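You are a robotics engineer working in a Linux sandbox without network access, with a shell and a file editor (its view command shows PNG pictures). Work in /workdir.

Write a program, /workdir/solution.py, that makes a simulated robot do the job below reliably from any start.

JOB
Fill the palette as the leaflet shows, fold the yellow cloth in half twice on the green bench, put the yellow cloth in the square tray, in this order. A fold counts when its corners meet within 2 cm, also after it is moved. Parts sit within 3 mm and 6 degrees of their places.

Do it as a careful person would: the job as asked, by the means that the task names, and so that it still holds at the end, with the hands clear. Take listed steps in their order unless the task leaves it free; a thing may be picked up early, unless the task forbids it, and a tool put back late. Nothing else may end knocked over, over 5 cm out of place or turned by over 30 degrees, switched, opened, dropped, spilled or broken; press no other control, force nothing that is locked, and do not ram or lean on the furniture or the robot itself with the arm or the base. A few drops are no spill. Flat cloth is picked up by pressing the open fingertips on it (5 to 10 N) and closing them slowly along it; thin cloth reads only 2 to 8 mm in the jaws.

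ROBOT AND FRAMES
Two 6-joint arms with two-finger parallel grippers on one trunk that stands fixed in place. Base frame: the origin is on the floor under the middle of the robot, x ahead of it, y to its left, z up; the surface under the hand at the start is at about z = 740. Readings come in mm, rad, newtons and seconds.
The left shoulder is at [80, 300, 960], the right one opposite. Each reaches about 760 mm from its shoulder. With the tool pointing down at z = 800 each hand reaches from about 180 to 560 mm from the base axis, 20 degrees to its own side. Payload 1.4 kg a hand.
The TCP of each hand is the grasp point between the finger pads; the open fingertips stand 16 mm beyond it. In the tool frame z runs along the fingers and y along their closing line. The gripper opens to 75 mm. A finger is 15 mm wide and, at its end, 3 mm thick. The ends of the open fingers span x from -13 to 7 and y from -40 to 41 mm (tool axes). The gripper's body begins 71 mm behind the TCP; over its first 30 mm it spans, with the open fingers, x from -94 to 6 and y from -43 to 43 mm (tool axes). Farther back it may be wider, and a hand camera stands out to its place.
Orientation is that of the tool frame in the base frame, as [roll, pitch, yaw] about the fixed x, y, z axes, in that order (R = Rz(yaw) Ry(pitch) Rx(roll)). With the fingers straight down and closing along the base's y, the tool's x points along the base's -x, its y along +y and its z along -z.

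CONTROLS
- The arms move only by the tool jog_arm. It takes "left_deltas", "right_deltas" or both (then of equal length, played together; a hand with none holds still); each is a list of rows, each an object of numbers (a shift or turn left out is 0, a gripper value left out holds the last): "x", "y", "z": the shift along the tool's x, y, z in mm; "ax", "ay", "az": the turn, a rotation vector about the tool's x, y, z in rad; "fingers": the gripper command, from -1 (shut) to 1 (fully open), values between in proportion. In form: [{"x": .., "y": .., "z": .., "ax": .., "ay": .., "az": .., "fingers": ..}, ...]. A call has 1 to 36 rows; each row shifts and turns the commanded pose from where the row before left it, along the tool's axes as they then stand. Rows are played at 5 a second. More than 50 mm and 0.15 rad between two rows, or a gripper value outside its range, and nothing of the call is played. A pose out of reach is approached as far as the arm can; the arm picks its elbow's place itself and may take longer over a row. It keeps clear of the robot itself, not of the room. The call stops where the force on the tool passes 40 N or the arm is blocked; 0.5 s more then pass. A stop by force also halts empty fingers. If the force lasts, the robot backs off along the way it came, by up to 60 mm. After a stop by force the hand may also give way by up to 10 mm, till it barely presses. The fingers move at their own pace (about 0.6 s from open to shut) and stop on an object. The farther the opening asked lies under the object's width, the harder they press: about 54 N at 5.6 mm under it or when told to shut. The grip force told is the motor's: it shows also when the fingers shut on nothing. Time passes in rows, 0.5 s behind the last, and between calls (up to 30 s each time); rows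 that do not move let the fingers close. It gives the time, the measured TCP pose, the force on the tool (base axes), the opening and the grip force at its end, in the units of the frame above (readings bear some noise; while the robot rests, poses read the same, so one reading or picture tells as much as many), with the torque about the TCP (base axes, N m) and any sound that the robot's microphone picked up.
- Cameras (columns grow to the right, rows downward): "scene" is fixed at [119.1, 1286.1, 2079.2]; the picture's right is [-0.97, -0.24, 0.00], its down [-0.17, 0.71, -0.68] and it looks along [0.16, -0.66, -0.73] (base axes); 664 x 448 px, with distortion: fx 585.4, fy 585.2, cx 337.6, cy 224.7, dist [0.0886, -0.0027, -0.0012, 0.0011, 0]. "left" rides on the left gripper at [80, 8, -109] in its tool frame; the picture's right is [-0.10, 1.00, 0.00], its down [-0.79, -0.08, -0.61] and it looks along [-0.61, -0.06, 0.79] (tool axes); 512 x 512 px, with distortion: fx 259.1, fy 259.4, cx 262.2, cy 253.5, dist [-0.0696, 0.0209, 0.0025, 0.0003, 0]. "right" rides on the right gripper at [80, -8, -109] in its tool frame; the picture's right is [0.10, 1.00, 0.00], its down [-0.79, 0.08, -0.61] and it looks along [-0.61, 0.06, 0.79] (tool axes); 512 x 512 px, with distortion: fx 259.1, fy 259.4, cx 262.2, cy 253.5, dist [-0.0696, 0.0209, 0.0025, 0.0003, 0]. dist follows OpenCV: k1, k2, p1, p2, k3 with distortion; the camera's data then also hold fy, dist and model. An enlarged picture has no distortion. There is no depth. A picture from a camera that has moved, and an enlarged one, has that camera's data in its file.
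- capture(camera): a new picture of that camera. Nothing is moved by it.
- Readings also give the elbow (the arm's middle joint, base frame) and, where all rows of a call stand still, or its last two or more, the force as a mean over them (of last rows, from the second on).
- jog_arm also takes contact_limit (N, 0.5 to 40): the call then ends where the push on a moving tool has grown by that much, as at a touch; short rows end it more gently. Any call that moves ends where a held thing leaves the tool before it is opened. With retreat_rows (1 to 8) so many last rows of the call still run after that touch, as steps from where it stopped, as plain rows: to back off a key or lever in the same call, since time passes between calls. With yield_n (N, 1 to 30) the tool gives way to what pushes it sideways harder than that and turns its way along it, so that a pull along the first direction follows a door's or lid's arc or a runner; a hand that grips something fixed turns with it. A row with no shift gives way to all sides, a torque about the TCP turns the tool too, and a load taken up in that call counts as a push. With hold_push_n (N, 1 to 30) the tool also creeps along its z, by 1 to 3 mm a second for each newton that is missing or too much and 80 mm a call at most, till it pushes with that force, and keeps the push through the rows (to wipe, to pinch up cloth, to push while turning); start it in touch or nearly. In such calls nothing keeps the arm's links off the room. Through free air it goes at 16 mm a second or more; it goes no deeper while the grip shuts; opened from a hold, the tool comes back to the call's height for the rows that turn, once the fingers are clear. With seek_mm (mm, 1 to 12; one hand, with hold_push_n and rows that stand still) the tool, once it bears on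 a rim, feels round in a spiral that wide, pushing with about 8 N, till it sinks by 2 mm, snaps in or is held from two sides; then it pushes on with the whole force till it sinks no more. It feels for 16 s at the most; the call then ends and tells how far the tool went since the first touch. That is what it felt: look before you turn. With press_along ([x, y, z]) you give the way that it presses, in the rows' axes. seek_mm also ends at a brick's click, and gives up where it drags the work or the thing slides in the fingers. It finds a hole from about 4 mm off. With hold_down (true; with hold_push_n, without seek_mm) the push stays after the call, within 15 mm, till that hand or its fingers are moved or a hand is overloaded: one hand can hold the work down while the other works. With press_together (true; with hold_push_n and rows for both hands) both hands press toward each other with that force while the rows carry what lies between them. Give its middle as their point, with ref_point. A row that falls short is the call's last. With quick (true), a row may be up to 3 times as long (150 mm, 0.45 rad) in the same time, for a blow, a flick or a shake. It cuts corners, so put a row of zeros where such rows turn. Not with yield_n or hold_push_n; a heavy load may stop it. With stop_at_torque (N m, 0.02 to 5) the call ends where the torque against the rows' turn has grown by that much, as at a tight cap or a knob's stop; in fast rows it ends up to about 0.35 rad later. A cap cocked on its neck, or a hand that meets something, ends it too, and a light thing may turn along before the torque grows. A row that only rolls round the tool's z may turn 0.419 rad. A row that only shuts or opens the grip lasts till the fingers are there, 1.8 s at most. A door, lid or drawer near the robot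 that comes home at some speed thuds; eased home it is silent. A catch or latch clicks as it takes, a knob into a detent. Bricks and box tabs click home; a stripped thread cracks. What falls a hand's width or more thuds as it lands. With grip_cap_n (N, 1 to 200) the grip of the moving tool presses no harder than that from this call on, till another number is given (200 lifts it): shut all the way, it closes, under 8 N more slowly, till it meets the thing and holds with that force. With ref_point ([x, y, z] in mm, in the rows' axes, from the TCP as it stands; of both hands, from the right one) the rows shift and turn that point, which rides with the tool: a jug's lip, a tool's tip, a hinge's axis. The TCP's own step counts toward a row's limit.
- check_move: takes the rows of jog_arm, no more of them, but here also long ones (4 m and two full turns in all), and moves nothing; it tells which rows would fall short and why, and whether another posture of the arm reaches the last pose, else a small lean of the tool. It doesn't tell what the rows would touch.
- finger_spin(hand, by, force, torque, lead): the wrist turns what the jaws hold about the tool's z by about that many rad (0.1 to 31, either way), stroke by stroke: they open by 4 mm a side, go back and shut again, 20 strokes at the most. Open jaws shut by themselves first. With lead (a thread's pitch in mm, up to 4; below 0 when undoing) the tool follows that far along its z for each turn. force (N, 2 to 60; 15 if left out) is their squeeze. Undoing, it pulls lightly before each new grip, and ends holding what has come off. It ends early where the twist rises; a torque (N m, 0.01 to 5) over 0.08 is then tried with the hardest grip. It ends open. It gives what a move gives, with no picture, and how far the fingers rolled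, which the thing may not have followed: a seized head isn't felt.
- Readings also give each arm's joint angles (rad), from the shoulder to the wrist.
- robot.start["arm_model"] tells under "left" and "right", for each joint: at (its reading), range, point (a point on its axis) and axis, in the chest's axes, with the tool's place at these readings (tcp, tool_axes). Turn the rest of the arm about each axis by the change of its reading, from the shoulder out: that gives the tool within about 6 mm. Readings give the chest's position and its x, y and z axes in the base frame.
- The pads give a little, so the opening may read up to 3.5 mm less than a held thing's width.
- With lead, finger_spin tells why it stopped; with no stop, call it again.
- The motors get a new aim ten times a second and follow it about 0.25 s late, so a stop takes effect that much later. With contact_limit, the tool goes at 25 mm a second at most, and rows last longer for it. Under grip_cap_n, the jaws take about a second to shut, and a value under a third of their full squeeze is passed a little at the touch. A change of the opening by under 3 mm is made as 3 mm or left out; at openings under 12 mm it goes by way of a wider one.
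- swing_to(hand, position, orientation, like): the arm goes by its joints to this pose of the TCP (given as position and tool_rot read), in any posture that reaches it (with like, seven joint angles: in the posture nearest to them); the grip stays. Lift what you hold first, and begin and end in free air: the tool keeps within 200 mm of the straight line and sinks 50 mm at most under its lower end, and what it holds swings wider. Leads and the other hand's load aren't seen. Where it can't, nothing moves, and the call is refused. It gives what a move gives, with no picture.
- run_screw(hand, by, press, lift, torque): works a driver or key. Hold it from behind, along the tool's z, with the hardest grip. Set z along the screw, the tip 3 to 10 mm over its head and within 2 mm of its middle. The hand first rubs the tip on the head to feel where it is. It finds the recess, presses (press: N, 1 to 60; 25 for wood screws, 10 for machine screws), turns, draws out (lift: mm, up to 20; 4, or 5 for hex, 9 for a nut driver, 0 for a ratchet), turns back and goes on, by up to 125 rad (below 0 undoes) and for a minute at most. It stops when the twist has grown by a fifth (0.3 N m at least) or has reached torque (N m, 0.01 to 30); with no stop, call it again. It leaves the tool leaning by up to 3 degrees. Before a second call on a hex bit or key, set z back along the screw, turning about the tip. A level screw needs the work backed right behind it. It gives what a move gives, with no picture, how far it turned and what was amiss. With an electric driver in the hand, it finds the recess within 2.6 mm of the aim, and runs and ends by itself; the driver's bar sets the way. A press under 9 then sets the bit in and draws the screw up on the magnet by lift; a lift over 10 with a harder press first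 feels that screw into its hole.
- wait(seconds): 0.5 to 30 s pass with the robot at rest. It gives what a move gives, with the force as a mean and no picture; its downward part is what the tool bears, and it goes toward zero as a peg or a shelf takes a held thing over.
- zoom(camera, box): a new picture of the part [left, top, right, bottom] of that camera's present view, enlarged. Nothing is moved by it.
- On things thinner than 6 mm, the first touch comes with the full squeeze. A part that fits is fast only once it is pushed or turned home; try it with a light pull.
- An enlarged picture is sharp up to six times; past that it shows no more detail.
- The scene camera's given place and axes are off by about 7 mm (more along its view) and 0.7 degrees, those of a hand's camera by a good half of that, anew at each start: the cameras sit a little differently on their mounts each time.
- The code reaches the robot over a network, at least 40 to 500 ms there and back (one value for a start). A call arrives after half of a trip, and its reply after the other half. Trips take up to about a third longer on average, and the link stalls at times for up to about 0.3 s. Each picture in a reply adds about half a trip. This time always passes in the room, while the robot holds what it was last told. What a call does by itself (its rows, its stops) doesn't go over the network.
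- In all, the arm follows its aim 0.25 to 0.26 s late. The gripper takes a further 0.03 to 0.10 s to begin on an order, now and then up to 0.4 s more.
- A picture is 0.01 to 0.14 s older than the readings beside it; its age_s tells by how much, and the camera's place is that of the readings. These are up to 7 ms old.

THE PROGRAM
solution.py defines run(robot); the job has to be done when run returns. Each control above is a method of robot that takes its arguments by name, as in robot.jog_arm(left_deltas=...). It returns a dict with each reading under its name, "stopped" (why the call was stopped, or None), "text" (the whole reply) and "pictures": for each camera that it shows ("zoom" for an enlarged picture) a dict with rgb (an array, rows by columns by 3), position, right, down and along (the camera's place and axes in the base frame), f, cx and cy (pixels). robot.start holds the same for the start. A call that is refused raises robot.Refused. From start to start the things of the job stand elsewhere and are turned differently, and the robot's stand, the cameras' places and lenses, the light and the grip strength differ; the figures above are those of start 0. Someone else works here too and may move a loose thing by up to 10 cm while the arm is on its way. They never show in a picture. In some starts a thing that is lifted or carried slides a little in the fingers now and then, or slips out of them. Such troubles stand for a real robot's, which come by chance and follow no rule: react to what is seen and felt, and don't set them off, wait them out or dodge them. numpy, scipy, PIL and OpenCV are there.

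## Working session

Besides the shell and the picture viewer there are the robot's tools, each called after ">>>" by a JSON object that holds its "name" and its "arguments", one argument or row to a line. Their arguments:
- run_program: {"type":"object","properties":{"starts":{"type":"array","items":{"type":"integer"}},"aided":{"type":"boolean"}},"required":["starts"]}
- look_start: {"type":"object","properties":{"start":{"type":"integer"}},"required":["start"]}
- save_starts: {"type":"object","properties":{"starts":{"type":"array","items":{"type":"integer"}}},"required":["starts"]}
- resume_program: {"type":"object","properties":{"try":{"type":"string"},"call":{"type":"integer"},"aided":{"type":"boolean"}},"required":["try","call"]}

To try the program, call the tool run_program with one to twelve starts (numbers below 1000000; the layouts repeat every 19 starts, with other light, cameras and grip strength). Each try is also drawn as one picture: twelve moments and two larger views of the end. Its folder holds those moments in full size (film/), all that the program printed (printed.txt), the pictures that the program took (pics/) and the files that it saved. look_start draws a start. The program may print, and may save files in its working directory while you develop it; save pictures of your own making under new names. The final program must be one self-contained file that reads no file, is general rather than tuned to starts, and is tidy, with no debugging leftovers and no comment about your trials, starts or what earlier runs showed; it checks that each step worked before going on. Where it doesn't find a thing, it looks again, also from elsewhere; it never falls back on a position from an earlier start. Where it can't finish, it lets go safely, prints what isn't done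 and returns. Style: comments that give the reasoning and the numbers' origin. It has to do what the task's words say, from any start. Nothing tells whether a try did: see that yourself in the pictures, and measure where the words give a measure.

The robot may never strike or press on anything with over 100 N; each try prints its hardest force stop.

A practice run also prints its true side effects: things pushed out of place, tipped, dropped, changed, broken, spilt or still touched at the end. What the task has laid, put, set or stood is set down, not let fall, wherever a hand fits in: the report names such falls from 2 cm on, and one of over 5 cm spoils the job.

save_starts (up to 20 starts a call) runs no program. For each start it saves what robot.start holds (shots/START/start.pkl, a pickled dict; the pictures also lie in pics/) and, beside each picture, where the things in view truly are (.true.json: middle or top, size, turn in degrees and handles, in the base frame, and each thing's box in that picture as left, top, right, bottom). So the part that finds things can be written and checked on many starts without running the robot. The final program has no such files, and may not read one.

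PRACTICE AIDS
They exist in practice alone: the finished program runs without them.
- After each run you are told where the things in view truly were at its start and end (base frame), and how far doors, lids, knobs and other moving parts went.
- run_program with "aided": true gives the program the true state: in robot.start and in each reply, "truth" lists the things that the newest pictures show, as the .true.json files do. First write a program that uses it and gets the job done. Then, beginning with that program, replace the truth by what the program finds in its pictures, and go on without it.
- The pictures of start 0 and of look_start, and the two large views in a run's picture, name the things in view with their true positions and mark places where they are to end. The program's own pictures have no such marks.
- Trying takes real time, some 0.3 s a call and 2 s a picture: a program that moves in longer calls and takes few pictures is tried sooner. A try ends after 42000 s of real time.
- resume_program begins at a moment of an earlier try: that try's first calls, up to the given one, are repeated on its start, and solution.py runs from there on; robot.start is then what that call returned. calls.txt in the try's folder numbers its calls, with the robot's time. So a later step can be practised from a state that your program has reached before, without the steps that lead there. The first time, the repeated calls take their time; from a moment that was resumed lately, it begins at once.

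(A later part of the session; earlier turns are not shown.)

>>> {"name": "run_program", "arguments": {
  "starts": [0,2,3,7,9,10,13,14,16,17,4,6],
  "aided": true
}}

```text
start 0: the program ran to its end; ended at 601 s after 512 calls; force stops 0; side effects: quay tray was pushed out of place; quay cloth is still touched; picture: runs/026_start0/film.png
truly, at the start (base frame, mm): china palette middle [254.0, 324.0, 748.0], turned -87.0 degrees; yellow paint pan middle [501.0, 333.0, 749.0], turned 176.0 degrees; orange paint pan middle [309.0, 170.0, 749.0], turned 100.0 degrees; red paint pan middle [450.0, 298.0, 758.0], turned 0.0 degrees; purple paint pan middle [443.0, 368.0, 758.0], turned 105.0 degrees; blue paint pan middle [463.0, 200.0, 755.0], turned -171.0 degrees; green paint pan middle [395.0, 299.0, 758.0], turned 86.0 degrees; brown paint pan middle [467.0, 443.0, 758.0], turned 19.0 degrees; black paint pan middle [366.0, 158.0, 749.0], turned -22.0 degrees; yellow cloth middle [393.0, 13.0, 759.0], its own corners [[321.0, 6.0, 741.0], [405.0, -57.0, 741.0], [456.0, -59.0, 741.0], [457.0, 156.0, 741.0]], 27% lying open; green bench top [550.0, 250.0, 740.0], turned -90.0 degrees; square tray top [305.0, -291.0, 745.0], turned -82.0 degrees; pan board middle [415.0, 330.0, 744.0], turned -90.0 degrees; square tray middle [305.0, -291.0, 755.0], turned -82.0 degrees
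truly, at the end (base frame, mm): china palette middle [254.0, 324.0, 748.0], turned -87.0 degrees; yellow paint pan middle [282.0, 402.0, 757.0], turned 93.0 degrees; orange paint pan middle [283.0, 368.0, 757.0], turned 94.0 degrees; red paint pan middle [285.0, 334.0, 757.0], turned -87.0 degrees; purple paint pan middle [287.0, 301.0, 757.0], turned 94.0 degrees; blue paint pan middle [268.0, 591.0, 749.0], turned -123.0 degrees; green paint pan middle [219.0, 365.0, 757.0], turned 93.0 degrees; brown paint pan middle [467.0, 443.0, 758.0], turned 19.0 degrees; black paint pan middle [366.0, 158.0, 749.0], turned -22.0 degrees; yellow cloth middle [404.0, -149.0, 771.0], its own corners [[382.0, 17.0, 794.0], [381.0, -185.0, 761.0], [329.0, -222.0, 743.0], [314.0, -78.0, 753.0]], 30% lying open; green bench top [550.0, 250.0, 740.0], turned -90.0 degrees; square tray middle [305.0, -436.0, 755.0], turned -82.0 degrees; pan board middle [415.0, 330.0, 744.0], turned -90.0 degrees; palette leaflet middle [728.0, 270.0, 873.0], turned -108.0 degrees
pans 5 KeyboardInterrupt('watchdog troubles') [('fill', 1462), ('recover', 1416), ('let_go', 1369)]
EXC Disturbed("the cloth's place is out of reach") [('main', 2141), ('fold_once', 1900), ('holding', 1843)]
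real 3413 599.8

start 2: the program ran to its end; ended at 503 s after 425 calls; force stops 0; side effects: quay tray was pushed out of place; picture: runs/026_start2/film.png
truly, at the start (base frame, mm): china palette middle [308.0, 375.0, 748.0], turned -95.0 degrees; yellow paint pan middle [577.0, 383.0, 749.0], turned 132.0 degrees; orange paint pan middle [397.0, 215.0, 749.0], turned -163.0 degrees; red paint pan middle [500.0, 348.0, 758.0], turned 0.0 degrees; purple paint pan middle [479.0, 419.0, 758.0], turned -91.0 degrees; blue paint pan middle [472.0, 226.0, 749.0], turned -121.0 degrees; green paint pan middle [441.0, 356.0, 758.0], turned 65.0 degrees; brown paint pan middle [548.0, 498.0, 754.0], turned 169.0 degrees; black paint pan middle [314.0, 205.0, 749.0], turned 27.0 degrees; yellow cloth middle [431.0, 45.0, 760.0], its own corners [[369.0, 46.0, 741.0], [443.0, -25.0, 741.0], [477.0, -25.0, 741.0], [461.0, 190.0, 741.0]], 28% lying open; green bench top [600.0, 300.0, 740.0], turned -90.0 degrees; square tray top [325.0, -214.0, 745.0], turned -85.0 degrees; square tray middle [325.0, -214.0, 755.0], turned -85.0 degrees; pan board middle [465.0, 380.0, 744.0], turned -90.0 degrees
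truly, at the end (base frame, mm): china palette middle [308.0, 375.0, 748.0], turned -95.0 degrees; brown paint pan middle [548.0, 498.0, 754.0], turned 169.0 degrees; yellow cloth middle [445.0, -2.0, 741.0], its own corners [[296.0, 164.0, 741.0], [288.0, -147.0, 741.0], [593.0, -160.0, 751.0], [607.0, 134.0, 741.0]], 97% lying open; green bench top [600.0, 300.0, 740.0], turned -90.0 degrees; square tray top [325.0, -303.0, 745.0], turned -86.0 degrees; square tray middle [325.0, -303.0, 755.0], turned -86.0 degrees; pan board middle [465.0, 380.0, 744.0], turned -90.0 degrees; painted wood block middle [470.0, -300.0, 563.0], turned -90.0 degrees
pans 7 KeyboardInterrupt('watchdog troubles') [('fill', 1462), ('recover', 1416), ('let_go', 1369)]
EXC Disturbed('the hand fell short') [('main', 2141), ('fold_once', 1891), ('take', 1815), ('come_over', 1812), ('move_both', 290)]
real 2615 503.4

start 3: the program ran to its end; ended at 243 s after 184 calls; force stops 2, the hardest at 40 N; side effects: none; picture: runs/026_start3/film.png
truly, at the start (base frame, mm): china palette middle [309.0, 355.0, 748.0], turned -91.0 degrees; yellow paint pan middle [500.0, 411.0, 758.0], turned -90.0 degrees; orange paint pan middle [378.0, 204.0, 749.0], turned 113.0 degrees; red paint pan middle [500.0, 348.0, 758.0], turned 0.0 degrees; purple paint pan middle [437.0, 459.0, 758.0], turned -100.0 degrees; blue paint pan middle [539.0, 290.0, 757.0], turned 59.0 degrees; green paint pan middle [430.0, 411.0, 758.0], turned 0.0 degrees; brown paint pan middle [524.0, 524.0, 753.0], turned -38.0 degrees; black paint pan middle [412.0, 355.0, 758.0], turned -69.0 degrees; yellow cloth middle [451.0, 120.0, 758.0], its own corners [[390.0, 145.0, 741.0], [445.0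, 54.0, 741.0], [492.0, 32.0, 741.0], [565.0, 212.0, 741.0]], 25% lying open; green bench top [600.0, 300.0, 740.0], turned -90.0 degrees; square tray top [329.0, -214.0, 745.0], turned -93.0 degrees; pan board middle [465.0, 380.0, 744.0], turned -90.0 degrees; square tray middle [329.0, -214.0, 755.0], turned -93.0 degrees
truly, at the end (base frame, mm): china palette middle [309.0, 355.0, 748.0], turned -91.0 degrees; yellow paint pan middle [342.0, 431.0, 757.0], turned -91.0 degrees; orange paint pan middle [342.0, 398.0, 757.0], turned 89.0 degrees; red paint pan middle [341.0, 364.0, 757.0], turned -91.0 degrees; purple paint pan middle [340.0, 330.0, 757.0], turned 89.0 degrees; blue paint pan middle [547.0, 290.0, 755.0], turned 45.0 degrees; green paint pan middle [278.0, 399.0, 757.0], turned 89.0 degrees; brown paint pan middle [524.0, 524.0, 753.0], turned -38.0 degrees; black paint pan middle [412.0, 355.0, 758.0], turned -69.0 degrees; yellow cloth middle [451.0, 120.0, 758.0], its own corners [[390.0, 145.0, 741.0], [445.0, 54.0, 741.0], [492.0, 32.0, 741.0], [565.0, 212.0, 741.0]], 25% lying open; green bench top [600.0, 300.0, 740.0], turned -90.0 degrees; square tray top [329.0, -214.0, 745.0], turned -93.0 degrees; square tray middle [329.0, -214.0, 755.0], turned -93.0 degrees; pan board middle [465.0, 380.0, 744.0], turned -90.0 degrees; palette leaflet middle [746.0, 364.0, 873.0], turned -96.0 degrees
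pans 5 KeyboardInterrupt('watchdog troubles') [('fill', 1462), ('recover', 1416), ('let_go', 1369)]
EXC Disturbed('the hand fell short') [('main', 2119), ('make_room', 1736), ('survey', 833), ('move_both', 290)]
real 1008 243.1

start 7: the program ran to its end; ended at 643 s after 413 calls; force stops 0; side effects: quay tray was pushed out of place; picture: runs/026_start7/film.png
truly, at the start (base frame, mm): china palette middle [255.0, 320.0, 748.0], turned -90.0 degrees; yellow paint pan middle [425.0, 325.0, 758.0], turned -51.0 degrees; orange paint pan middle [317.0, 171.0, 749.0], turned -30.0 degrees; red paint pan middle [441.0, 168.0, 749.0], turned -30.0 degrees; purple paint pan middle [347.0, 429.0, 758.0], turned 177.0 degrees; blue paint pan middle [531.0, 336.0, 749.0], turned 86.0 degrees; green paint pan middle [367.0, 355.0, 758.0], turned 16.0 degrees; brown paint pan middle [484.0, 436.0, 758.0], turned -150.0 degrees; black paint pan middle [384.0, 149.0, 749.0], turned -83.0 degrees; yellow cloth middle [395.0, 17.0, 760.0], its own corners [[338.0, 48.0, 741.0], [375.0, -58.0, 741.0], [427.0, -63.0, 742.0], [515.0, 122.0, 741.0]], 28% lying open; green bench top [550.0, 250.0, 740.0], turned -90.0 degrees; square tray top [301.0, -227.0, 745.0], turned -81.0 degrees; square tray middle [301.0, -227.0, 755.0], turned -81.0 degrees; pan board middle [413.0, 334.0, 744.0], turned -91.0 degrees
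truly, at the end (base frame, mm): china palette middle [255.0, 320.0, 748.0], turned -90.0 degrees; yellow paint pan middle [287.0, 396.0, 757.0], turned -90.0 degrees; orange paint pan middle [287.0, 363.0, 757.0], turned -90.0 degrees; red paint pan middle [288.0, 329.0, 757.0], turned -90.0 degrees; purple paint pan middle [288.0, 294.0, 757.0], turned 90.0 degrees; blue paint pan middle [270.0, 592.0, 749.0], turned 54.0 degrees; green paint pan middle [223.0, 363.0, 757.0], turned 90.0 degrees; brown paint pan middle [484.0, 436.0, 758.0], turned -150.0 degrees; black paint pan middle [384.0, 149.0, 749.0], turned -83.0 degrees; yellow cloth middle [339.0, -50.0, 743.0], its own corners [[275.0, 94.0, 744.0], [273.0, -196.0, 748.0], [264.0, -202.0, 749.0], [263.0, 96.0, 754.0]], 50% lying open; green bench top [550.0, 250.0, 740.0], turned -90.0 degrees; square tray top [301.0, -379.0, 745.0], turned -82.0 degrees; square tray middle [301.0, -379.0, 755.0], turned -82.0 degrees; pan board middle [413.0, 334.0, 744.0], turned -91.0 degrees
pans 5 KeyboardInterrupt('watchdog time') [('fill', 1463), ('take_stock', 1320), ('loose_pans', 1158)]
fold1 [11. 16.]
EXC ValueError('min() iterable argument is empty') [('main', 2144), ('fold_again', 1915)]
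real 3131 642.5

start 9: the program ran to its end; ended at 415 s after 344 calls; force stops 0; side effects: quay tray was pushed out of place; picture: runs/026_start9/film.png
truly, at the start (base frame, mm): china palette middle [354.0, 339.0, 748.0], turned -90.0 degrees; yellow paint pan middle [645.0, 393.0, 749.0], turned -19.0 degrees; orange paint pan middle [433.0, 200.0, 749.0], turned -57.0 degrees; red paint pan middle [541.0, 381.0, 758.0], turned -19.0 degrees; purple paint pan middle [480.0, 474.0, 758.0], turned -90.0 degrees; blue paint pan middle [550.0, 285.0, 758.0], turned -90.0 degrees; green paint pan middle [502.0, 204.0, 749.0], turned -137.0 degrees; brown paint pan middle [569.0, 480.0, 758.0], turned -53.0 degrees; black paint pan middle [480.0, 348.0, 758.0], turned -90.0 degrees; yellow cloth middle [432.0, 95.0, 759.0], its own corners [[364.0, 108.0, 741.0], [425.0, 18.0, 741.0], [474.0, 13.0, 741.0], [548.0, 186.0, 743.0]], 24% lying open; green bench top [650.0, 300.0, 740.0], turned -90.0 degrees; square tray top [395.0, -236.0, 745.0], turned -99.0 degrees; pan board middle [515.0, 380.0, 744.0], turned -90.0 degrees; square tray middle [395.0, -236.0, 755.0], turned -99.0 degrees
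truly, at the end (base frame, mm): china palette middle [354.0, 339.0, 748.0], turned -90.0 degrees; yellow paint pan middle [386.0, 416.0, 757.0], turned 90.0 degrees; orange paint pan middle [386.0, 382.0, 757.0], turned -90.0 degrees; red paint pan middle [386.0, 349.0, 757.0], turned 90.0 degrees; purple paint pan middle [386.0, 315.0, 757.0], turned -90.0 degrees; blue paint pan middle [322.0, 416.0, 757.0], turned 90.0 degrees; green paint pan middle [322.0, 382.0, 757.0], turned 89.0 degrees; brown paint pan middle [322.0, 349.0, 757.0], turned -90.0 degrees; black paint pan middle [322.0, 314.0, 757.0], turned -90.0 degrees; yellow cloth middle [440.0, -1.0, 742.0], its own corners [[280.0, 153.0, 741.0], [294.0, -153.0, 741.0], [601.0, -148.0, 751.0], [591.0, 146.0, 741.0]], 95% lying open; green bench top [650.0, 300.0, 740.0], turned -90.0 degrees; square tray middle [394.0, -308.0, 755.0], turned -98.0 degrees; pan board middle [515.0, 380.0, 744.0], turned -90.0 degrees
pans ok 302 1248
EXC Disturbed('the hand fell short') [('main', 2141), ('fold_once', 1891), ('take', 1815), ('come_over', 1812), ('move_both', 290)]
real 2205 415.1

start 10: the program ran to its end; ended at 514 s after 450 calls; force stops 0; side effects: quay tray was pushed out of place; picture: runs/026_start10/film.png
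truly, at the start (base frame, mm): china palette middle [360.0, 318.0, 748.0], turned -90.0 degrees; yellow paint pan middle [613.0, 333.0, 753.0], turned -176.0 degrees; orange paint pan middle [447.0, 168.0, 749.0], turned -30.0 degrees; red paint pan middle [640.0, 296.0, 749.0], turned 178.0 degrees; purple paint pan middle [573.0, 380.0, 758.0], turned 86.0 degrees; blue paint pan middle [591.0, 165.0, 749.0], turned -60.0 degrees; green paint pan middle [516.0, 146.0, 749.0], turned 19.0 degrees; brown paint pan middle [479.0, 460.0, 755.0], turned 32.0 degrees; black paint pan middle [474.0, 332.0, 758.0], turned -102.0 degrees; yellow cloth middle [508.0, -8.0, 766.0], its own corners [[425.0, -3.0, 741.0], [488.0, -82.0, 741.0], [539.0, -84.0, 741.0], [587.0, 113.0, 741.0]], 24% lying open; green bench top [650.0, 250.0, 740.0], turned -90.0 degrees; square tray top [422.0, -273.0, 745.0], turned -86.0 degrees; square tray middle [422.0, -273.0, 755.0], turned -86.0 degrees
truly, at the end (base frame, mm): china palette middle [360.0, 318.0, 748.0], turned -90.0 degrees; yellow paint pan middle [613.0, 333.0, 753.0], turned -176.0 degrees; orange paint pan middle [393.0, 360.0, 757.0], turned -90.0 degrees; red paint pan middle [640.0, 296.0, 749.0], turned 178.0 degrees; purple paint pan middle [573.0, 380.0, 758.0], turned 86.0 degrees; blue paint pan middle [591.0, 165.0, 749.0], turned -60.0 degrees; green paint pan middle [516.0, 146.0, 749.0], turned 19.0 degrees; brown paint pan middle [478.0, 450.0, 758.0], turned 32.0 degrees; black paint pan middle [474.0, 332.0, 758.0], turned -102.0 degrees; yellow cloth middle [461.0, -48.0, 742.0], its own corners [[305.0, 113.0, 741.0], [312.0, -199.0, 741.0], [614.0, -187.0, 741.0], [619.0, 100.0, 743.0]],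 96% lying open; green bench top [650.0, 250.0, 740.0], turned -90.0 degrees; square tray top [424.0, -367.0, 745.0], turned -88.0 degrees; square tray middle [424.0, -367.0, 755.0], turned -88.0 degrees; pan board middle [515.0, 330.0, 744.0], turned -90.0 degrees
pans 1 KeyboardInterrupt('watchdog time') [('fill', 1463), ('take_stock', 1318), ('survey', 834)]
EXC Disturbed('the hand fell short') [('main', 2141), ('fold_once', 1891), ('take', 1815), ('come_over', 1812), ('move_both', 290)]
real 2387 513.8

start 13: the program ran to its end; ended at 340 s after 316 calls; force stops 0; side effects: quay tray was pushed out of place; quay tray was dropped, not set down; picture: runs/026_start13/film.png
truly, at the start (base frame, mm): china palette middle [255.0, 420.0, 748.0], turned -90.0 degrees; yellow paint pan middle [546.0, 397.0, 749.0], turned -39.0 degrees; orange paint pan middle [370.0, 258.0, 749.0], turned -64.0 degrees; red paint pan middle [481.0, 353.0, 758.0], turned 84.0 degrees; purple paint pan middle [380.0, 524.0, 758.0], turned -90.0 degrees; blue paint pan middle [437.0, 274.0, 749.0], turned 174.0 degrees; green paint pan middle [389.0, 447.0, 758.0], turned 32.0 degrees; brown paint pan middle [450.0, 524.0, 758.0], turned -90.0 degrees; black paint pan middle [306.0, 261.0, 749.0], turned 117.0 degrees; yellow cloth middle [414.0, 134.0, 762.0], its own corners [[350.0, 165.0, 741.0], [386.0, 59.0, 741.0], [440.0, 40.0, 741.0], [502.0, 245.0, 741.0]], 27% lying open; green bench top [550.0, 350.0, 740.0], turned -90.0 degrees; square tray top [283.0, -150.0, 745.0], turned -87.0 degrees; square tray middle [283.0, -150.0, 755.0], turned -87.0 degrees; pan board middle [415.0, 430.0, 744.0], turned -90.0 degrees
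truly, at the end (base frame, mm): china palette middle [255.0, 420.0, 748.0], turned -90.0 degrees; yellow paint pan middle [287.0, 497.0, 757.0], turned 90.0 degrees; orange paint pan middle [287.0, 462.0, 757.0], turned 90.0 degrees; red paint pan middle [287.0, 429.0, 757.0], turned 90.0 degrees; purple paint pan middle [287.0, 394.0, 757.0], turned 90.0 degrees; blue paint pan middle [276.0, 29.0, 749.0], turned 128.0 degrees; green paint pan middle [224.0, 463.0, 757.0], turned 90.0 degrees; brown paint pan middle [450.0, 524.0, 758.0], turned -90.0 degrees; black paint pan middle [306.0, 261.0, 749.0], turned 117.0 degrees; yellow cloth middle [414.0, 129.0, 762.0], its own corners [[349.0, 164.0, 741.0], [390.0, 61.0, 741.0], [439.0, 41.0, 741.0], [494.0, 246.0, 742.0]], 28% lying open; green bench top [550.0, 350.0, 740.0], turned -90.0 degrees; square tray top [290.0, -494.0, 5.0], turned -88.0 degrees; pan board middle [415.0, 430.0, 744.0], turned -90.0 degrees; palette leaflet middle [733.0, 390.0, 873.0], turned -86.0 degrees
truly, parts that move: brown mailer left inner wall turns from 90 (shut) to 0 (open) degrees: 0 at the start, 0 to 0 on the way, 0 at the end
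pans 5 KeyboardInterrupt('watchdog troubles') [('fill', 1462), ('recover', 1416), ('let_go', 1369)]
EXC Disturbed('the tray is nowhere to be seen') [('main', 2119), ('make_room', 1737), ('find_tray', 1499)]
real 1351 340.3

start 14: the program ran to its end; ended at 379 s after 309 calls; force stops 0; side effects: quay tray was pushed out of place; picture: runs/026_start14/film.png
truly, at the start (base frame, mm): china palette middle [305.0, 358.0, 748.0], turned -90.0 degrees; yellow paint pan middle [477.0, 335.0, 758.0], turned -20.0 degrees; orange paint pan middle [409.0, 321.0, 758.0], turned -132.0 degrees; red paint pan middle [595.0, 449.0, 749.0], turned -150.0 degrees; purple paint pan middle [403.0, 521.0, 758.0], turned -8.0 degrees; blue paint pan middle [503.0, 401.0, 758.0], turned 39.0 degrees; green paint pan middle [436.0, 452.0, 758.0], turned -143.0 degrees; brown paint pan middle [500.0, 524.0, 758.0], turned -90.0 degrees; black paint pan middle [434.0, 251.0, 749.0], turned -42.0 degrees; yellow cloth middle [472.0, 133.0, 760.0], its own corners [[409.0, 143.0, 741.0], [489.0, 73.0, 741.0], [540.0, 74.0, 741.0], [497.0, 280.0, 742.0]], 28% lying open; green bench top [600.0, 350.0, 740.0], turned -90.0 degrees; square tray top [352.0, -205.0, 745.0], turned -82.0 degrees; pan board middle [465.0, 430.0, 744.0], turned -90.0 degrees; square tray middle [352.0, -205.0, 755.0], turned -82.0 degrees
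truly, at the end (base frame, mm): china palette middle [305.0, 358.0, 748.0], turned -90.0 degrees; yellow paint pan middle [336.0, 436.0, 757.0], turned 91.0 degrees; blue paint pan middle [272.0, 435.0, 757.0], turned 91.0 degrees; yellow cloth middle [473.0, 134.0, 759.0], its own corners [[409.0, 143.0, 741.0], [489.0, 73.0, 741.0], [577.0, 97.0, 741.0], [497.0, 280.0, 742.0]], 29% lying open; green bench top [600.0, 350.0, 740.0], turned -90.0 degrees; square tray top [350.0, -309.0, 745.0], turned -82.0 degrees; pan board middle [465.0, 430.0, 744.0], turned -90.0 degrees; palette leaflet middle [797.0, 403.0, 873.0], turned -75.0 degrees; square tray middle [350.0, -309.0, 755.0], turned -82.0 degrees
pans ok 267 1145
EXC Disturbed("the jaws don't catch the cloth") [('main', 2124), ('take', 1817), ('catch', 1807)]
real 2068 378.9

start 16: the program ran to its end; ended at 588 s after 363 calls; force stops 0; side effects: quay tray was pushed out of place; picture: runs/026_start16/film.png
truly, at the start (base frame, mm): china palette middle [355.0, 309.0, 748.0], turned -91.0 degrees; yellow paint pan middle [643.0, 360.0, 749.0], turned 142.0 degrees; orange paint pan middle [454.0, 265.0, 758.0], turned -107.0 degrees; red paint pan middle [525.0, 361.0, 758.0], turned -42.0 degrees; purple paint pan middle [473.0, 458.0, 758.0], turned -123.0 degrees; blue paint pan middle [543.0, 240.0, 758.0], turned -95.0 degrees; green paint pan middle [520.0, 179.0, 749.0], turned 113.0 degrees; brown paint pan middle [563.0, 464.0, 755.0], turned 175.0 degrees; black paint pan middle [448.0, 165.0, 749.0], turned 49.0 degrees; yellow cloth middle [425.0, -11.0, 760.0], its own corners [[358.0, 8.0, 741.0], [421.0, -82.0, 741.0], [465.0, -92.0, 741.0], [516.0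, 102.0, 744.0]], 23% lying open; green bench top [650.0, 250.0, 740.0], turned -90.0 degrees; square tray top [412.0, -235.0, 745.0], turned -93.0 degrees; pan board middle [516.0, 337.0, 744.0], turned -95.0 degrees; square tray middle [412.0, -235.0, 755.0], turned -93.0 degrees
truly, at the end (base frame, mm): china palette middle [355.0, 309.0, 748.0], turned -91.0 degrees; yellow paint pan middle [389.0, 385.0, 757.0], turned 89.0 degrees; orange paint pan middle [388.0, 352.0, 757.0], turned 89.0 degrees; red paint pan middle [387.0, 318.0, 757.0], turned 89.0 degrees; purple paint pan middle [386.0, 283.0, 757.0], turned 88.0 degrees; blue paint pan middle [325.0, 387.0, 757.0], turned 88.0 degrees; green paint pan middle [324.0, 353.0, 757.0], turned -91.0 degrees; brown paint pan middle [356.0, 488.0, 749.0], turned 123.0 degrees; black paint pan middle [323.0, 285.0, 757.0], turned -91.0 degrees; yellow cloth middle [453.0, 19.0, 742.0], its own corners [[295.0, 172.0, 741.0], [308.0, -140.0, 741.0], [621.0, -126.0, 745.0], [601.0, 139.0, 747.0]], 94% lying open; green bench top [650.0, 250.0, 740.0], turned -90.0 degrees; square tray middle [416.0, -294.0, 755.0], turned -92.0 degrees; pan board middle [516.0, 337.0, 744.0], turned -95.0 degrees
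pans 7 KeyboardInterrupt('watchdog time') [('fill', 1466), ('advance', 1455), ('insert', 1384)]
EXC Disturbed('the hand fell short') [('main', 2141), ('fold_once', 1891), ('take', 1815), ('come_over', 1812), ('move_both', 290)]
real 2698 588.0

start 17: the program ran to its end; ended at 458 s after 380 calls; force stops 0; side effects: quay tray was pushed out of place; quay cloth is still touched; picture: runs/026_start17/film.png
truly, at the start (base frame, mm): china palette middle [309.0, 359.0, 748.0], turned -91.0 degrees; yellow paint pan middle [580.0, 375.0, 749.0], turned -27.0 degrees; orange paint pan middle [412.0, 269.0, 758.0], turned -54.0 degrees; red paint pan middle [497.0, 315.0, 758.0], turned 63.0 degrees; purple paint pan middle [452.0, 475.0, 758.0], turned -3.0 degrees; blue paint pan middle [514.0, 245.0, 754.0], turned -35.0 degrees; green paint pan middle [430.0, 411.0, 758.0], turned 0.0 degrees; brown paint pan middle [518.0, 493.0, 758.0], turned 167.0 degrees; black paint pan middle [412.0, 319.0, 758.0], turned -81.0 degrees; yellow cloth middle [447.0, 95.0, 759.0], its own corners [[380.0, 107.0, 741.0], [446.0, 21.0, 741.0], [498.0, 16.0, 741.0], [501.0, 206.0, 755.0]], 24% lying open; green bench top [600.0, 300.0, 740.0], turned -90.0 degrees; square tray top [351.0, -249.0, 745.0], turned -79.0 degrees; pan board middle [465.0, 380.0, 744.0], turned -90.0 degrees; square tray middle [351.0, -249.0, 755.0], turned -79.0 degrees; palette leaflet middle [754.0, 392.0, 873.0], turned -83.0 degrees
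truly, at the end (base frame, mm): china palette middle [309.0, 359.0, 748.0], turned -91.0 degrees; yellow paint pan middle [343.0, 435.0, 757.0], turned 89.0 degrees; orange paint pan middle [342.0, 401.0, 757.0], turned -91.0 degrees; red paint pan middle [341.0, 367.0, 757.0], turned -91.0 degrees; purple paint pan middle [341.0, 333.0, 757.0], turned -91.0 degrees; blue paint pan middle [279.0, 436.0, 757.0], turned 89.0 degrees; green paint pan middle [278.0, 403.0, 757.0], turned 89.0 degrees; brown paint pan middle [278.0, 368.0, 757.0], turned 89.0 degrees; black paint pan middle [277.0, 334.0, 757.0], turned -91.0 degrees; yellow cloth middle [415.0, -29.0, 745.0], its own corners [[302.0, 131.0, 760.0], [320.0, -116.0, 749.0], [534.0, -201.0, 741.0], [580.0, 107.0, 744.0]], 86% lying open; green bench top [600.0, 300.0, 740.0], turned -90.0 degrees; square tray top [353.0, -310.0, 745.0], turned -80.0 degrees; square tray middle [353.0, -310.0, 755.0], turned -80.0 degrees; pan board middle [465.0, 380.0, 744.0], turned -90.0 degrees
pans ok 240 1005
EXC Disturbed('the hand fell short') [('main', 2141), ('fold_once', 1891), ('take', 1817), ('catch', 1791), ('move', 293), ('move_both', 290)]
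real 2604 458.1

start 4: the program ran to its end; ended at 427 s after 359 calls; force stops 0; side effects: quay tray was pushed out of place; picture: runs/026_start4/film.png
truly, at the start (base frame, mm): china palette middle [256.0, 243.0, 748.0], turned -97.0 degrees; yellow paint pan middle [438.0, 207.0, 758.0], turned -149.0 degrees; orange paint pan middle [380.0, 185.0, 758.0], turned -90.0 degrees; red paint pan middle [449.0, 107.0, 749.0], turned -100.0 degrees; purple paint pan middle [349.0, 408.0, 756.0], turned 135.0 degrees; blue paint pan middle [530.0, 308.0, 749.0], turned -5.0 degrees; green paint pan middle [380.0, 311.0, 758.0], turned 0.0 degrees; brown paint pan middle [406.0, 375.0, 758.0], turned 38.0 degrees; black paint pan middle [384.0, 113.0, 749.0], turned -75.0 degrees; yellow cloth middle [333.0, -68.0, 763.0], its own corners [[260.0, -47.0, 741.0], [304.0, -156.0, 741.0], [362.0, -157.0, 741.0], [400.0, 37.0, 742.0]], 24% lying open; green bench top [550.0, 200.0, 740.0], turned -90.0 degrees; square tray top [307.0, -304.0, 745.0], turned -88.0 degrees; pan board middle [415.0, 280.0, 744.0], turned -90.0 degrees; square tray middle [307.0, -304.0, 755.0], turned -88.0 degrees
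truly, at the end (base frame, mm): china palette middle [256.0, 243.0, 748.0], turned -97.0 degrees; yellow paint pan middle [297.0, 316.0, 757.0], turned 83.0 degrees; orange paint pan middle [292.0, 282.0, 757.0], turned -97.0 degrees; red paint pan middle [288.0, 248.0, 757.0], turned 83.0 degrees; purple paint pan middle [284.0, 215.0, 757.0], turned 83.0 degrees; blue paint pan middle [233.0, 323.0, 757.0], turned 82.0 degrees; green paint pan middle [229.0, 290.0, 757.0], turned 83.0 degrees; brown paint pan middle [225.0, 256.0, 757.0], turned 83.0 degrees; black paint pan middle [222.0, 222.0, 757.0], turned -97.0 degrees; yellow cloth middle [438.0, -54.0, 741.0], its own corners [[286.0, 108.0, 741.0], [279.0, -202.0, 741.0], [589.0, -210.0, 746.0], [599.0, 93.0, 741.0]], 100% lying open; green bench top [550.0, 200.0, 740.0], turned -90.0 degrees; square tray top [309.0, -359.0, 745.0], turned -89.0 degrees; square tray middle [309.0, -359.0, 755.0], turned -89.0 degrees; pan board middle [415.0, 280.0, 744.0], turned -90.0 degrees; palette leaflet middle [731.0, 222.0, 873.0], turned -79.0 degrees
pans ok 313 1321
EXC Disturbed('the hand fell short') [('main', 2141), ('fold_once', 1891), ('take', 1815), ('come_over', 1812), ('move_both', 290)]
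real 2311 426.5

start 6: the program ran to its end; ended at 523 s after 384 calls; force stops 0; side effects: quay tray was pushed out of place; picture: runs/026_start6/film.png
truly, at the start (base frame, mm): china palette middle [308.0, 319.0, 748.0], turned -83.0 degrees; yellow paint pan middle [583.0, 380.0, 749.0], turned 164.0 degrees; orange paint pan middle [419.0, 216.0, 749.0], turned -5.0 degrees; red paint pan middle [509.0, 373.0, 758.0], turned 118.0 degrees; purple paint pan middle [517.0, 426.0, 758.0], turned -71.0 degrees; blue paint pan middle [560.0, 216.0, 749.0], turned -49.0 degrees; green paint pan middle [430.0, 411.0, 758.0], turned 0.0 degrees; brown paint pan middle [503.0, 499.0, 758.0], turned 125.0 degrees; black paint pan middle [433.0, 314.0, 758.0], turned 170.0 degrees; yellow cloth middle [404.0, 81.0, 760.0], its own corners [[336.0, 107.0, 741.0], [390.0, 15.0, 741.0], [444.0, -7.0, 741.0], [530.0, 174.0, 741.0]], 25% lying open; green bench top [600.0, 300.0, 740.0], turned -90.0 degrees; square tray top [339.0, -134.0, 745.0], turned -94.0 degrees; square tray middle [339.0, -134.0, 755.0], turned -94.0 degrees; pan board middle [465.0, 380.0, 744.0], turned -90.0 degrees
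truly, at the end (base frame, mm): china palette middle [308.0, 319.0, 748.0], turned -83.0 degrees; yellow paint pan middle [331.0, 399.0, 757.0], turned -83.0 degrees; orange paint pan middle [335.0, 366.0, 757.0], turned -83.0 degrees; red paint pan middle [339.0, 331.0, 757.0], turned 96.0 degrees; purple paint pan middle [343.0, 298.0, 757.0], turned 97.0 degrees; blue paint pan middle [267.0, 391.0, 757.0], turned 97.0 degrees; green paint pan middle [271.0, 358.0, 757.0], turned -84.0 degrees; brown paint pan middle [275.0, 324.0, 757.0], turned -83.0 degrees; yellow cloth middle [334.0, -17.0, 743.0], its own corners [[264.0, 132.0, 753.0], [266.0, -166.0, 749.0], [249.0, -160.0, 750.0], [269.0, 140.0, 752.0]], 51% lying open; green bench top [600.0, 300.0, 740.0], turned -90.0 degrees; square tray top [339.0, -300.0, 745.0], turned -93.0 degrees; square tray middle [339.0, -300.0, 755.0], turned -93.0 degrees; pan board middle [465.0, 380.0, 744.0], turned -90.0 degrees
pans ok 300 1221
fold1 [ 9. 18.]
EXC ValueError('min() iterable argument is empty') [('main', 2144), ('fold_again', 1915)]
real 3045 522.5
```

```bash
cd /workdir; for s in 0 2 3; do echo "=== $s"; sed '/PANS END/q' runs/026_start$s/notes.txt | grep -v '^   [a-zA-Z]*/' | cut -c1-200; done
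```

```text
=== 0
stock 8 42.6 34 
place orange [308.7 168.9 748.1] axis 1 lean 0 t 42.6 call 34
  down [1. 1.] held [1.2 0.  6.7] [-0.8  1.1  1.2] 1.6 [-1.4 -2.3 10.6]
place yellow [502.2 333.  746. ] axis 1 lean 0 t 62.6 call 55
  down [1. 1.] held [0.6 0.1 6.6] [-0.3  1.1  1.2] 1.7 [ 0.7 -2.1  7. ]
place purple [444.3 368.9 756.3] axis 1 lean 0 t 85.4 call 75
  down [1. 1.] held [ 2.5 -0.1  6.1] [-0.6  0.6  1.4] 1.4 [ 0.  -1.6  6.9]
place red [450.3 298.1 756.3] axis 1 lean 0 t 106.4 call 99
  down [1. 1.] held [ 0.4 -0.   6.7] [-1.3  0.9  1.2] 1.7 [ 0.2 -2.1  6.9]
place green [396.1 299.4 756.4] axis 0 lean 11 t 128.1 call 120
  down [1. 1.] held [2.9 0.1 8.4] [0.9 0.9 2.9] 2.4 [ 2.5 -0.5  7.4]
shift blue [462.2 198.7 752.1] to [331. 522. 740.] axis 0 up 0.94 1.0 lean 19 0 call 140
TROUBLE the hand can't get at a well 156 41
stock 3 204.5 193 
shift blue [327.1 526.5 749.1] to [271. 597. 740.] axis 0 up 1.0 1.0 lean 2 0 call 193
TROUBLE the hand can't get at a well 212 61
stock 3 261.4 251 
shift blue [268.8 600.  750.4] to [328. 525. 740.] axis 0 up 1.0 1.0 lean 2 0 call 251
TROUBLE the hand can't get at a well 267 81
stock 3 317.7 306 
shift blue [328.3 528.3 749.3] to [271. 597. 740.] axis 0 up 1.0 1.0 lean 2 0 call 306
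TROUBLE the hand can't get at a well 322 101
PANS END 325 101
=== 2
stock 8 38.1 34 
place orange [396.9 216.4 749.5] axis 1 lean 0 t 38.1 call 34
  down [1. 1.] held [1.7 0.3 7.2] [0.1 0.7 0.5] 1.6 [-1.7  0.1  1.3]
place yellow [577.5 387.4 749.3] axis 1 lean 14 t 61.2 call 54
TROUBLE a pan isn't where it was 57 20
stock 7 129.0 110 
place yellow [577.8 387.5 749.2] axis 1 lean 14 t 129.0 call 110
  down [1. 1.] held [ 0.   0.4 14.1] [-0.4 -0.9  0.7] 6.7 [0.7 0.5 5. ]
place purple [507.5 431.1 757.7] axis 1 lean 0 t 156.8 call 132
  down [1. 1.] held [0.4 0.4 6.9] [-1.2  1.4  7.3] 7.9 [-1.  -2.7  9.6]
  down [ 1. -1.] held [0.5 0.4 6.8] [ 0.8 -0.3  1.3] 1.8 [-1.5 -1.6  3.7]
place red [499.7 352.3 757.7] axis 1 lean 0 t 193.3 call 163
  down [-1. -1.] held [0.8 0.3 6.8] [ 0.3 -1.1  0.8] 1.4 [-1.5 -0.1  3.6]
place green [441.  357.7 758. ] axis 1 lean 0 t 222.4 call 191
  down [-1. -1.] held [1.6 0.4 7.5] [0.4 1.3 0.2] 1.2 [-0.5 -0.2  3.9]
place blue [472.4 228.  748.9] axis 1 lean 0 t 244.8 call 213
  down [1. 1.] held [1.  0.4 8. ] [ 0.3  1.1 -0.4] 1.4 [-1.   2.   4.3]
place black [313.9 205.2 749.3] axis 1 lean 0 t 269.6 call 236
  down [1. 1.] held [0.8 0.3 7.2] [-1.4  1.7  7.3] 8.4 [-2.2 -2.4 15.9]
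  down [ 1. -1.] held [0.8 0.3 7.2] [ 1.5 -0.2  0.5] 1.6 [-1.3 -2.7  4. ]
TROUBLE the hand can't get at a pan 266 77
stock 1 334.6 296 
TROUBLE the hand can't get at a pan 296 92
stock 1 365.0 326 
TROUBLE the hand can't get at a pan 326 107
PANS END 329 107
=== 3
stock 8 92.3 59 
place orange [380.2 204.3 749. ] axis 1 lean 0 t 92.3 call 59
  down [1. 1.] held [-1.2  0.2  5. ] [0.2 1.7 2.6] 1.2 [ 0.6 -2.1  8.5]
place yellow [502.6 416.2 757.5] axis 1 lean 0 t 115.0 call 81
  down [-1. -1.] held [1.3 0.2 6.8] [ 0.1 -0.   0.7] 1.3 [-0.3  0.3  1.6]
place purple [438.4 461.9 757.8] axis 1 lean 0 t 140.3 call 102
  down [1. 1.] held [1.3 0.3 6.2] [-0.3  1.8  1.8] 1.6 [ 0.9 -1.4  4.7]
place red [502.7 352.1 756.9] axis 1 lean 0 t 166.2 call 126
  down [1. 1.] held [1.2 0.2 7.5] [1.1 1.3 0.3] 1.7 [-0.1 -2.2  5. ]
place green [431.6 414.7 757.6] axis 1 lean 0 t 191.1 call 148
  down [ 1. -1.] held [1.1 0.2 8.1] [-0.2  0.  -0.2] 1.7 [-0.4  0.9  3.8]
shift blue [541.4 292.6 755.1] to [319. 534. 740.] axis 0 up 0.91 1.0 lean 15 26 call 168
TROUBLE a pose is out of reach 171 48
  call 174 jog_arm stopped in row 3 (left hand): the arm was blocked; the commanded pose is now the measured one [('left hand out of reach, approached as far as the arm can', 'row 2 (row 2: joint 4 at
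TROUBLE stopped in row 3 (left hand): the arm was blocked; the commanded pose is now the measured one 174 48
  call 177 jog_arm stopped in row 3 (left hand): the force on the tool passed its limit at 40 N (the readings are from after the stop); the commanded pose is now the measured one [('left hand out of r
TROUBLE stopped in row 3 (left hand): the force on the tool passed its limit at 40 N (the readings are from after the stop); the commanded pose is now the measured one 177 48
  call 180 jog_arm stopped in row 2 (left hand): the force on the tool passed its limit at 40 N (the readings are from after the stop); the commanded pose is now the measured one [('left hand out of r
TROUBLE stopped in row 2 (left hand): the force on the tool passed its limit at 40 N (the readings are from after the stop); the commanded pose is now the measured one 180 48
PANS END 183 48
```

```bash
cd /workdir && cat src/40_pans.py
```

```text
# ------------------------------------------------------------------ finding the pans

# What the leaflet shows: the wells' colours in the order of WELLS (the far row first, each row
# ending at the mixing dishes), and the order of its numbered steps.
WELL_COLOURS = ["yellow", "orange", "red", "purple", "blue", "green", "brown", "black"]
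STEPS = ["orange", "yellow", "purple", "red", "green", "blue", "black", "brown"]
# A pan's frame lies in the middle of its top, which is a slab of paint inside a white rim.
PAINT_HALF = np.array([11.5, 17.5])
PAINT = box_points(np.r_[2 * PAINT_HALF, 1.0])
SHELL = box_points(PAN - UP) - UP
MIDDLE = -UP * PAN / 2
PAINT_MISS = 0.12  # a whole paint's outline fits to 0.06 mm; one that is partly hidden misses by twice that or more
# The paints under white light: hue in degrees, and saturation. Brown is a dark orange.
PAINTS = {"red": (0, 0.70), "orange": (23, 0.66), "yellow": (52, 0.75),
          "green": (130, 0.48), "blue": (226, 0.66), "purple": (280, 0.52)}


class Pan:
    """A pan's pose, its paint's hue and brightness; without a hue, only its white shell was seen."""

    def __init__(self, T, hue=None, shade=0.0):
        self.pose, self.hue, self.shade = T, hue, shade
        self.middle = apply(T, MIDDLE)
        self.standing = int(np.abs(T[2, :3]).argmax())  # which of its axes is the upright one
        self.up = T[:3, self.standing] * np.sign(T[2, self.standing])
        self.upright = T[2, 2] > 0.75

    def gap(self, points):
        """How far the nearest of some points is from the pan."""
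        return norm(np.maximum(np.abs(apply(inverse(self.pose), points) - MIDDLE) - PAN / 2, 0)).min()


def hue_of(colour):
    return "orange" if colour == "brown" else colour


def paint_masks(view):
    """Masks that may hold a paint, with its hue's name; the limits vary, since the light does."""
    colour = blur(view.colour, 0.8)
    hue, saturation = hue_and_saturation(colour)
    for name, (middle, usual) in PAINTS.items():
        in_hue = np.abs((hue - middle + 180) % 360 - 180) < (18 if middle > 90 else 11)
        for share in (0.5, 0.7, 0.85):
            yield name, in_hue & (saturation > share * usual)
    grey = np.ptp(colour, axis=2) < 8 + 0.06 * colour[..., 1]
    for limit in (60, 85, 115, 150):
        yield "black", grey & (colour[..., 1] < limit)


def hull_points(contour):
    """Evenly spaced points on a contour's convex hull."""
    hull = cv2.convexHull(contour)[:, 0].astype(float)
    closed = np.vstack([hull, hull[:1]])
    run = np.r_[0, np.cumsum(norm(np.diff(closed, axis=0)))]
    return np.column_stack([np.interp(np.linspace(0, run[-1], 80, endpoint=False), run, closed[:, k]) for k in (0, 1)])


def paint_edge(view, contour, reach):
    """Points near a contour's convex hull where paint meets white rim, and their outward normals."""
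    points = hull_points(contour)
    outward = unit(np.roll(points, -2, axis=0) - np.roll(points, 2, axis=0))[:, ::-1] * [1, -1]
    outward *= np.sign(((points - points.mean(0)) * outward).sum(1))[:, None]
    # Each paint is dark in at least one of the three colours.
    offset, _ = find_edges(blur(view.colour.min(2), 1.0), points, outward, max(2.0, reach))
    return points + outward * offset[:, None], outward


def outline_misses(view, T, model, outline):
    """How far (pixels) points of an outline lie outside that of a convex body at T in the camera's frame."""
    corners = view.pixels(apply(T, model))
    corners = corners[cv2.convexHull(corners.astype(np.float32), returnPoints=False)[:, 0]]
    outward = unit(np.roll(corners, -1, axis=0) - corners)[:, ::-1] * [1, -1]
    return (outline @ outward.T - (corners * outward).sum(1)).max(1)


def fit_outline(view, guess, model, outline, free=range(6)):
    """The pose (base frame) at which a body has that outline, and the mean miss in mm.

    `free` tells which of its shifts along and turns about x, y and z are unknown.
    """
    to_camera = inverse(view.pose)
    scale = view.focal[0] / max(100.0, apply(to_camera, guess[:3, 3])[2])

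    def moved(x):
        change = np.eye(6)[:, list(free)] @ (x - 100)  # the offset keeps the solver's probing steps at a micron
        return pose(guess[:3, 3] + change[:3], rot(change[3:] / 20) @ guess[:3, :3])

    fit = least_squares(lambda x: outline_misses(view, to_camera @ moved(x), model, outline) / scale,
                        np.full(len(free), 100.0), loss="soft_l1", f_scale=0.15, diff_step=1e-5, max_nfev=40)
    return moved(fit.x), np.minimum(np.abs(fit.fun), 2).mean()


def paint_pose(view, outline):
    """The pose of the pan whose paint has that outline, and the mean miss."""
    quad = cv2.convexHull(outline.astype(np.float32))
    for slack in np.arange(0.01, 0.2, 0.01):
        corners = cv2.approxPolyDP(quad, slack * cv2.arcLength(quad, True), True)[:, 0]
        if len(corners) <= 4:
            break
    if len(corners) != 4:
        return None, np.inf
    # Which sides are the long ones, and which way the face slopes, is settled by the best fit.
    guesses = []
    for first in (0, 1):
        rays = view.local_rays(np.roll(corners[::-1], first, axis=0))[:, :2].copy()
        flat = np.column_stack([CORNERS * PAINT_HALF, np.zeros(4)])
        for turn, shift in zip(*cv2.solvePnPGeneric(flat, rays, np.eye(3), None, flags=cv2.SOLVEPNP_IPPE)[1:3]):
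            if np.isfinite(turn).all():
                guesses.append(view.pose @ pose(shift[:, 0], rot(turn[:, 0])))
        guesses += [lying_flat(T, T[2, 3]) for T in guesses[-1:]]
    fits = [fit_outline(view, T, PAINT, outline) for T in guesses]
    return min((fit for fit in fits if faces_camera(view, fit[0])), key=lambda fit: fit[1], default=(None, np.inf))


def faces_camera(view, T):
    return T[:3, 2] @ (view.pose[:3, 3] - T[:3, 3]) > 0


def pans_in(view, near=None, within=np.inf):
    """The pans whose whole paint shows in an enlarged picture; only those `within` mm of a point if one is given."""
    clear, found = view.clear_of_hand(0), []
    height = BENCH + 25 if near is None else near[2]
    for name, mask in paint_masks(view):
        mask = cv2.morphologyEx(mask.astype(np.uint8), cv2.MORPH_OPEN, np.ones((3, 3), np.uint8))
        for contour in cv2.findContours(mask, cv2.RETR_LIST, cv2.CHAIN_APPROX_NONE)[0]:
            area, middle = cv2.contourArea(contour), contour[:, 0].mean(0)
            if area < 300 or area < 0.9 * cv2.contourArea(cv2.convexHull(contour)) or not view.inside(contour[:, 0]).all():
                continue
            place = view.on_plane(middle, height)
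            scale = view.focal[0] / apply(inverse(view.pose), place)[2]  # pixels a mm
            if not 150 < area / scale ** 2 < 1500 or not sample(clear & (mask > 0), middle[None])[0]:
                continue
            if near is not None and norm(place - near) > within:
                continue
            if any(norm(middle - view.project(pan.pose[:3, 3])) < 6 * scale for pan in found):
                continue
            outline, outward = paint_edge(view, contour, 0.8 * scale)
            inner = np.median(view.colour[cv2.drawContours(np.zeros_like(mask), [contour], 0, 1, -1) > 0], axis=0)
            white = np.percentile(sample(view.colour.min(2), outline + outward * 0.9 * scale), 75)
            if white > 1.3 * inner.min():
                T, miss = paint_pose(view, outline)
                if miss < PAINT_MISS and BENCH - 6 < apply(T, SHELL)[:, 2].min() < height + 15:
                    found.append(Pan(T, name, inner.max() / white))
    return found


def follow_paint(view, T):
    """The pose of a pan that is known to within 3 mm, or None. Unlike the search by colour, this also works in deep shade."""
    scale = view.focal[0] / apply(inverse(view.pose), T[:3, 3])[2]
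    for reach, free in ((3.0, (0, 1, 5)), (1.5, range(6)), (0.7, range(6))):
        outline, _ = paint_edge(view, view.project(apply(T, PAINT)).astype(np.float32), reach * scale)
        T, miss = fit_outline(view, T, PAINT, outline, free)
    return T if miss < PAINT_MISS else None


def white_shell(view, near, others):
    """The pan at a place that shows little or no paint, taken to face away from the camera; or None."""
    scale = view.focal[0] / apply(inverse(view.pose), near)[2]
    pale = hue_and_saturation(blur(view.colour, 0.8))[1] < 0.25
    hidden = ~view.clear_of_hand()
    for other in others:
        if norm(other.middle - near) < 80:
            hidden |= view.silhouette(apply(inverse(view.pose) @ other.pose, box_points(PAN)), 1.5 * scale)
    body = ~hidden & ~ndimage.binary_opening(np.any(materials(view), axis=0), iterations=2)
    body = cv2.morphologyEx(body.astype(np.uint8), cv2.MORPH_OPEN, np.ones((9, 9), np.uint8))
    in_the_open, fits = depth_inside(~hidden, 1 / scale) > 2, []
    for contour in cv2.findContours(body, cv2.RETR_EXTERNAL, cv2.CHAIN_APPROX_NONE)[0]:
        outline = hull_points(contour)
        centre, outline = outline.mean(0), outline[sample(in_the_open, outline) > 0.5]
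        area = cv2.drawContours(np.zeros_like(body), [cv2.convexHull(contour)], 0, 1, -1) > 0
        if 400 < area.sum() / scale ** 2 < 2400 and pale[area].mean() > 0.4 and norm(centre - view.project(near)) < 20 * scale and len(outline) > 40:
            # On its side, on its end or upside down; on the bench, the board or the palette.
            for axis, lying in enumerate([rot_y(np.pi / 2), rot_x(np.pi / 2), rot_x(np.pi)]):
                for floor in (0, 9, 16):
                    middle = view.on_plane(centre, BENCH + floor + PAN[axis] / 2)
                    guesses = [pose(middle, rot_z(yaw) @ lying) for yaw in np.arange(0, np.pi, 0.2)]
                    guess = min(guesses, key=lambda T: np.abs(outline_misses(view, inverse(view.pose) @ T, SHELL - MIDDLE, outline)).mean())
                    fits.append(fit_outline(view, guess, SHELL - MIDDLE, outline, (0, 1, 5)))
    T, miss = min(fits, key=lambda fit: fit[1], default=(None, np.inf))
    if miss > 0.8:
        return None
    return Pan(T @ pose(R=rot_x(np.pi * faces_camera(view, T))) @ pose(-MIDDLE))


def seat(palette, colour):
    """The pose of a pan that sits in its well."""
    return palette @ pose(WELLS[WELL_COLOURS.index(colour)] + UP * (PAN[2] - WELL_DEPTH))


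def pan_spots(bench, arm):
    """Places in an arm's reach where something of a pan's size stands, the likeliest first."""
    points, spots = bench.grid.points(BENCH + 20), []
    depth = depth_inside(bench.small, bench.grid.cell) * (norm(points[..., :2] - arm.base[:2]) < 680)
    while depth.max() > 5.5 and len(spots) < 16:
        cell = np.unravel_index(depth.argmax(), depth.shape)
        spots.append(points[cell])
        depth[norm(points - points[cell]) < 30] = 0
    return spots


def pans_at(rig, bench, spot, known, first=0.0):
    """The pans besides the known ones that show from close above a spot; a bare shell is looked at from three sides."""
    pans, shell = [], None
    for turn in (0.0, 1.3, -1.3):
        if not hover(rig, bench, rig.left, spot, 205, first + turn):
            break
        view = rig.look(rig.left, spot, 135)
        pans += [pan for pan in pans_in(view) if all(norm(pan.middle - other.middle) > 15 for other in known + pans)]
        if any(norm(pan.middle - spot) < 26 for pan in pans):
            return pans
        shell = shell or white_shell(view, spot - UP * 6, known + pans)
        if shell is None:
            break
    return pans + [shell] * (shell is not None)


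def loose_pans(rig, bench, count, turn):
    """Looks closely at all that may be a pan, till so many are found."""
    pans = []
    for spot in pan_spots(bench, rig.left):
        if len(pans) < count and all(norm(pan.middle - spot) > 26 for pan in pans):
            pans += pans_at(rig, bench, spot, pans, turn)
    return pans
```

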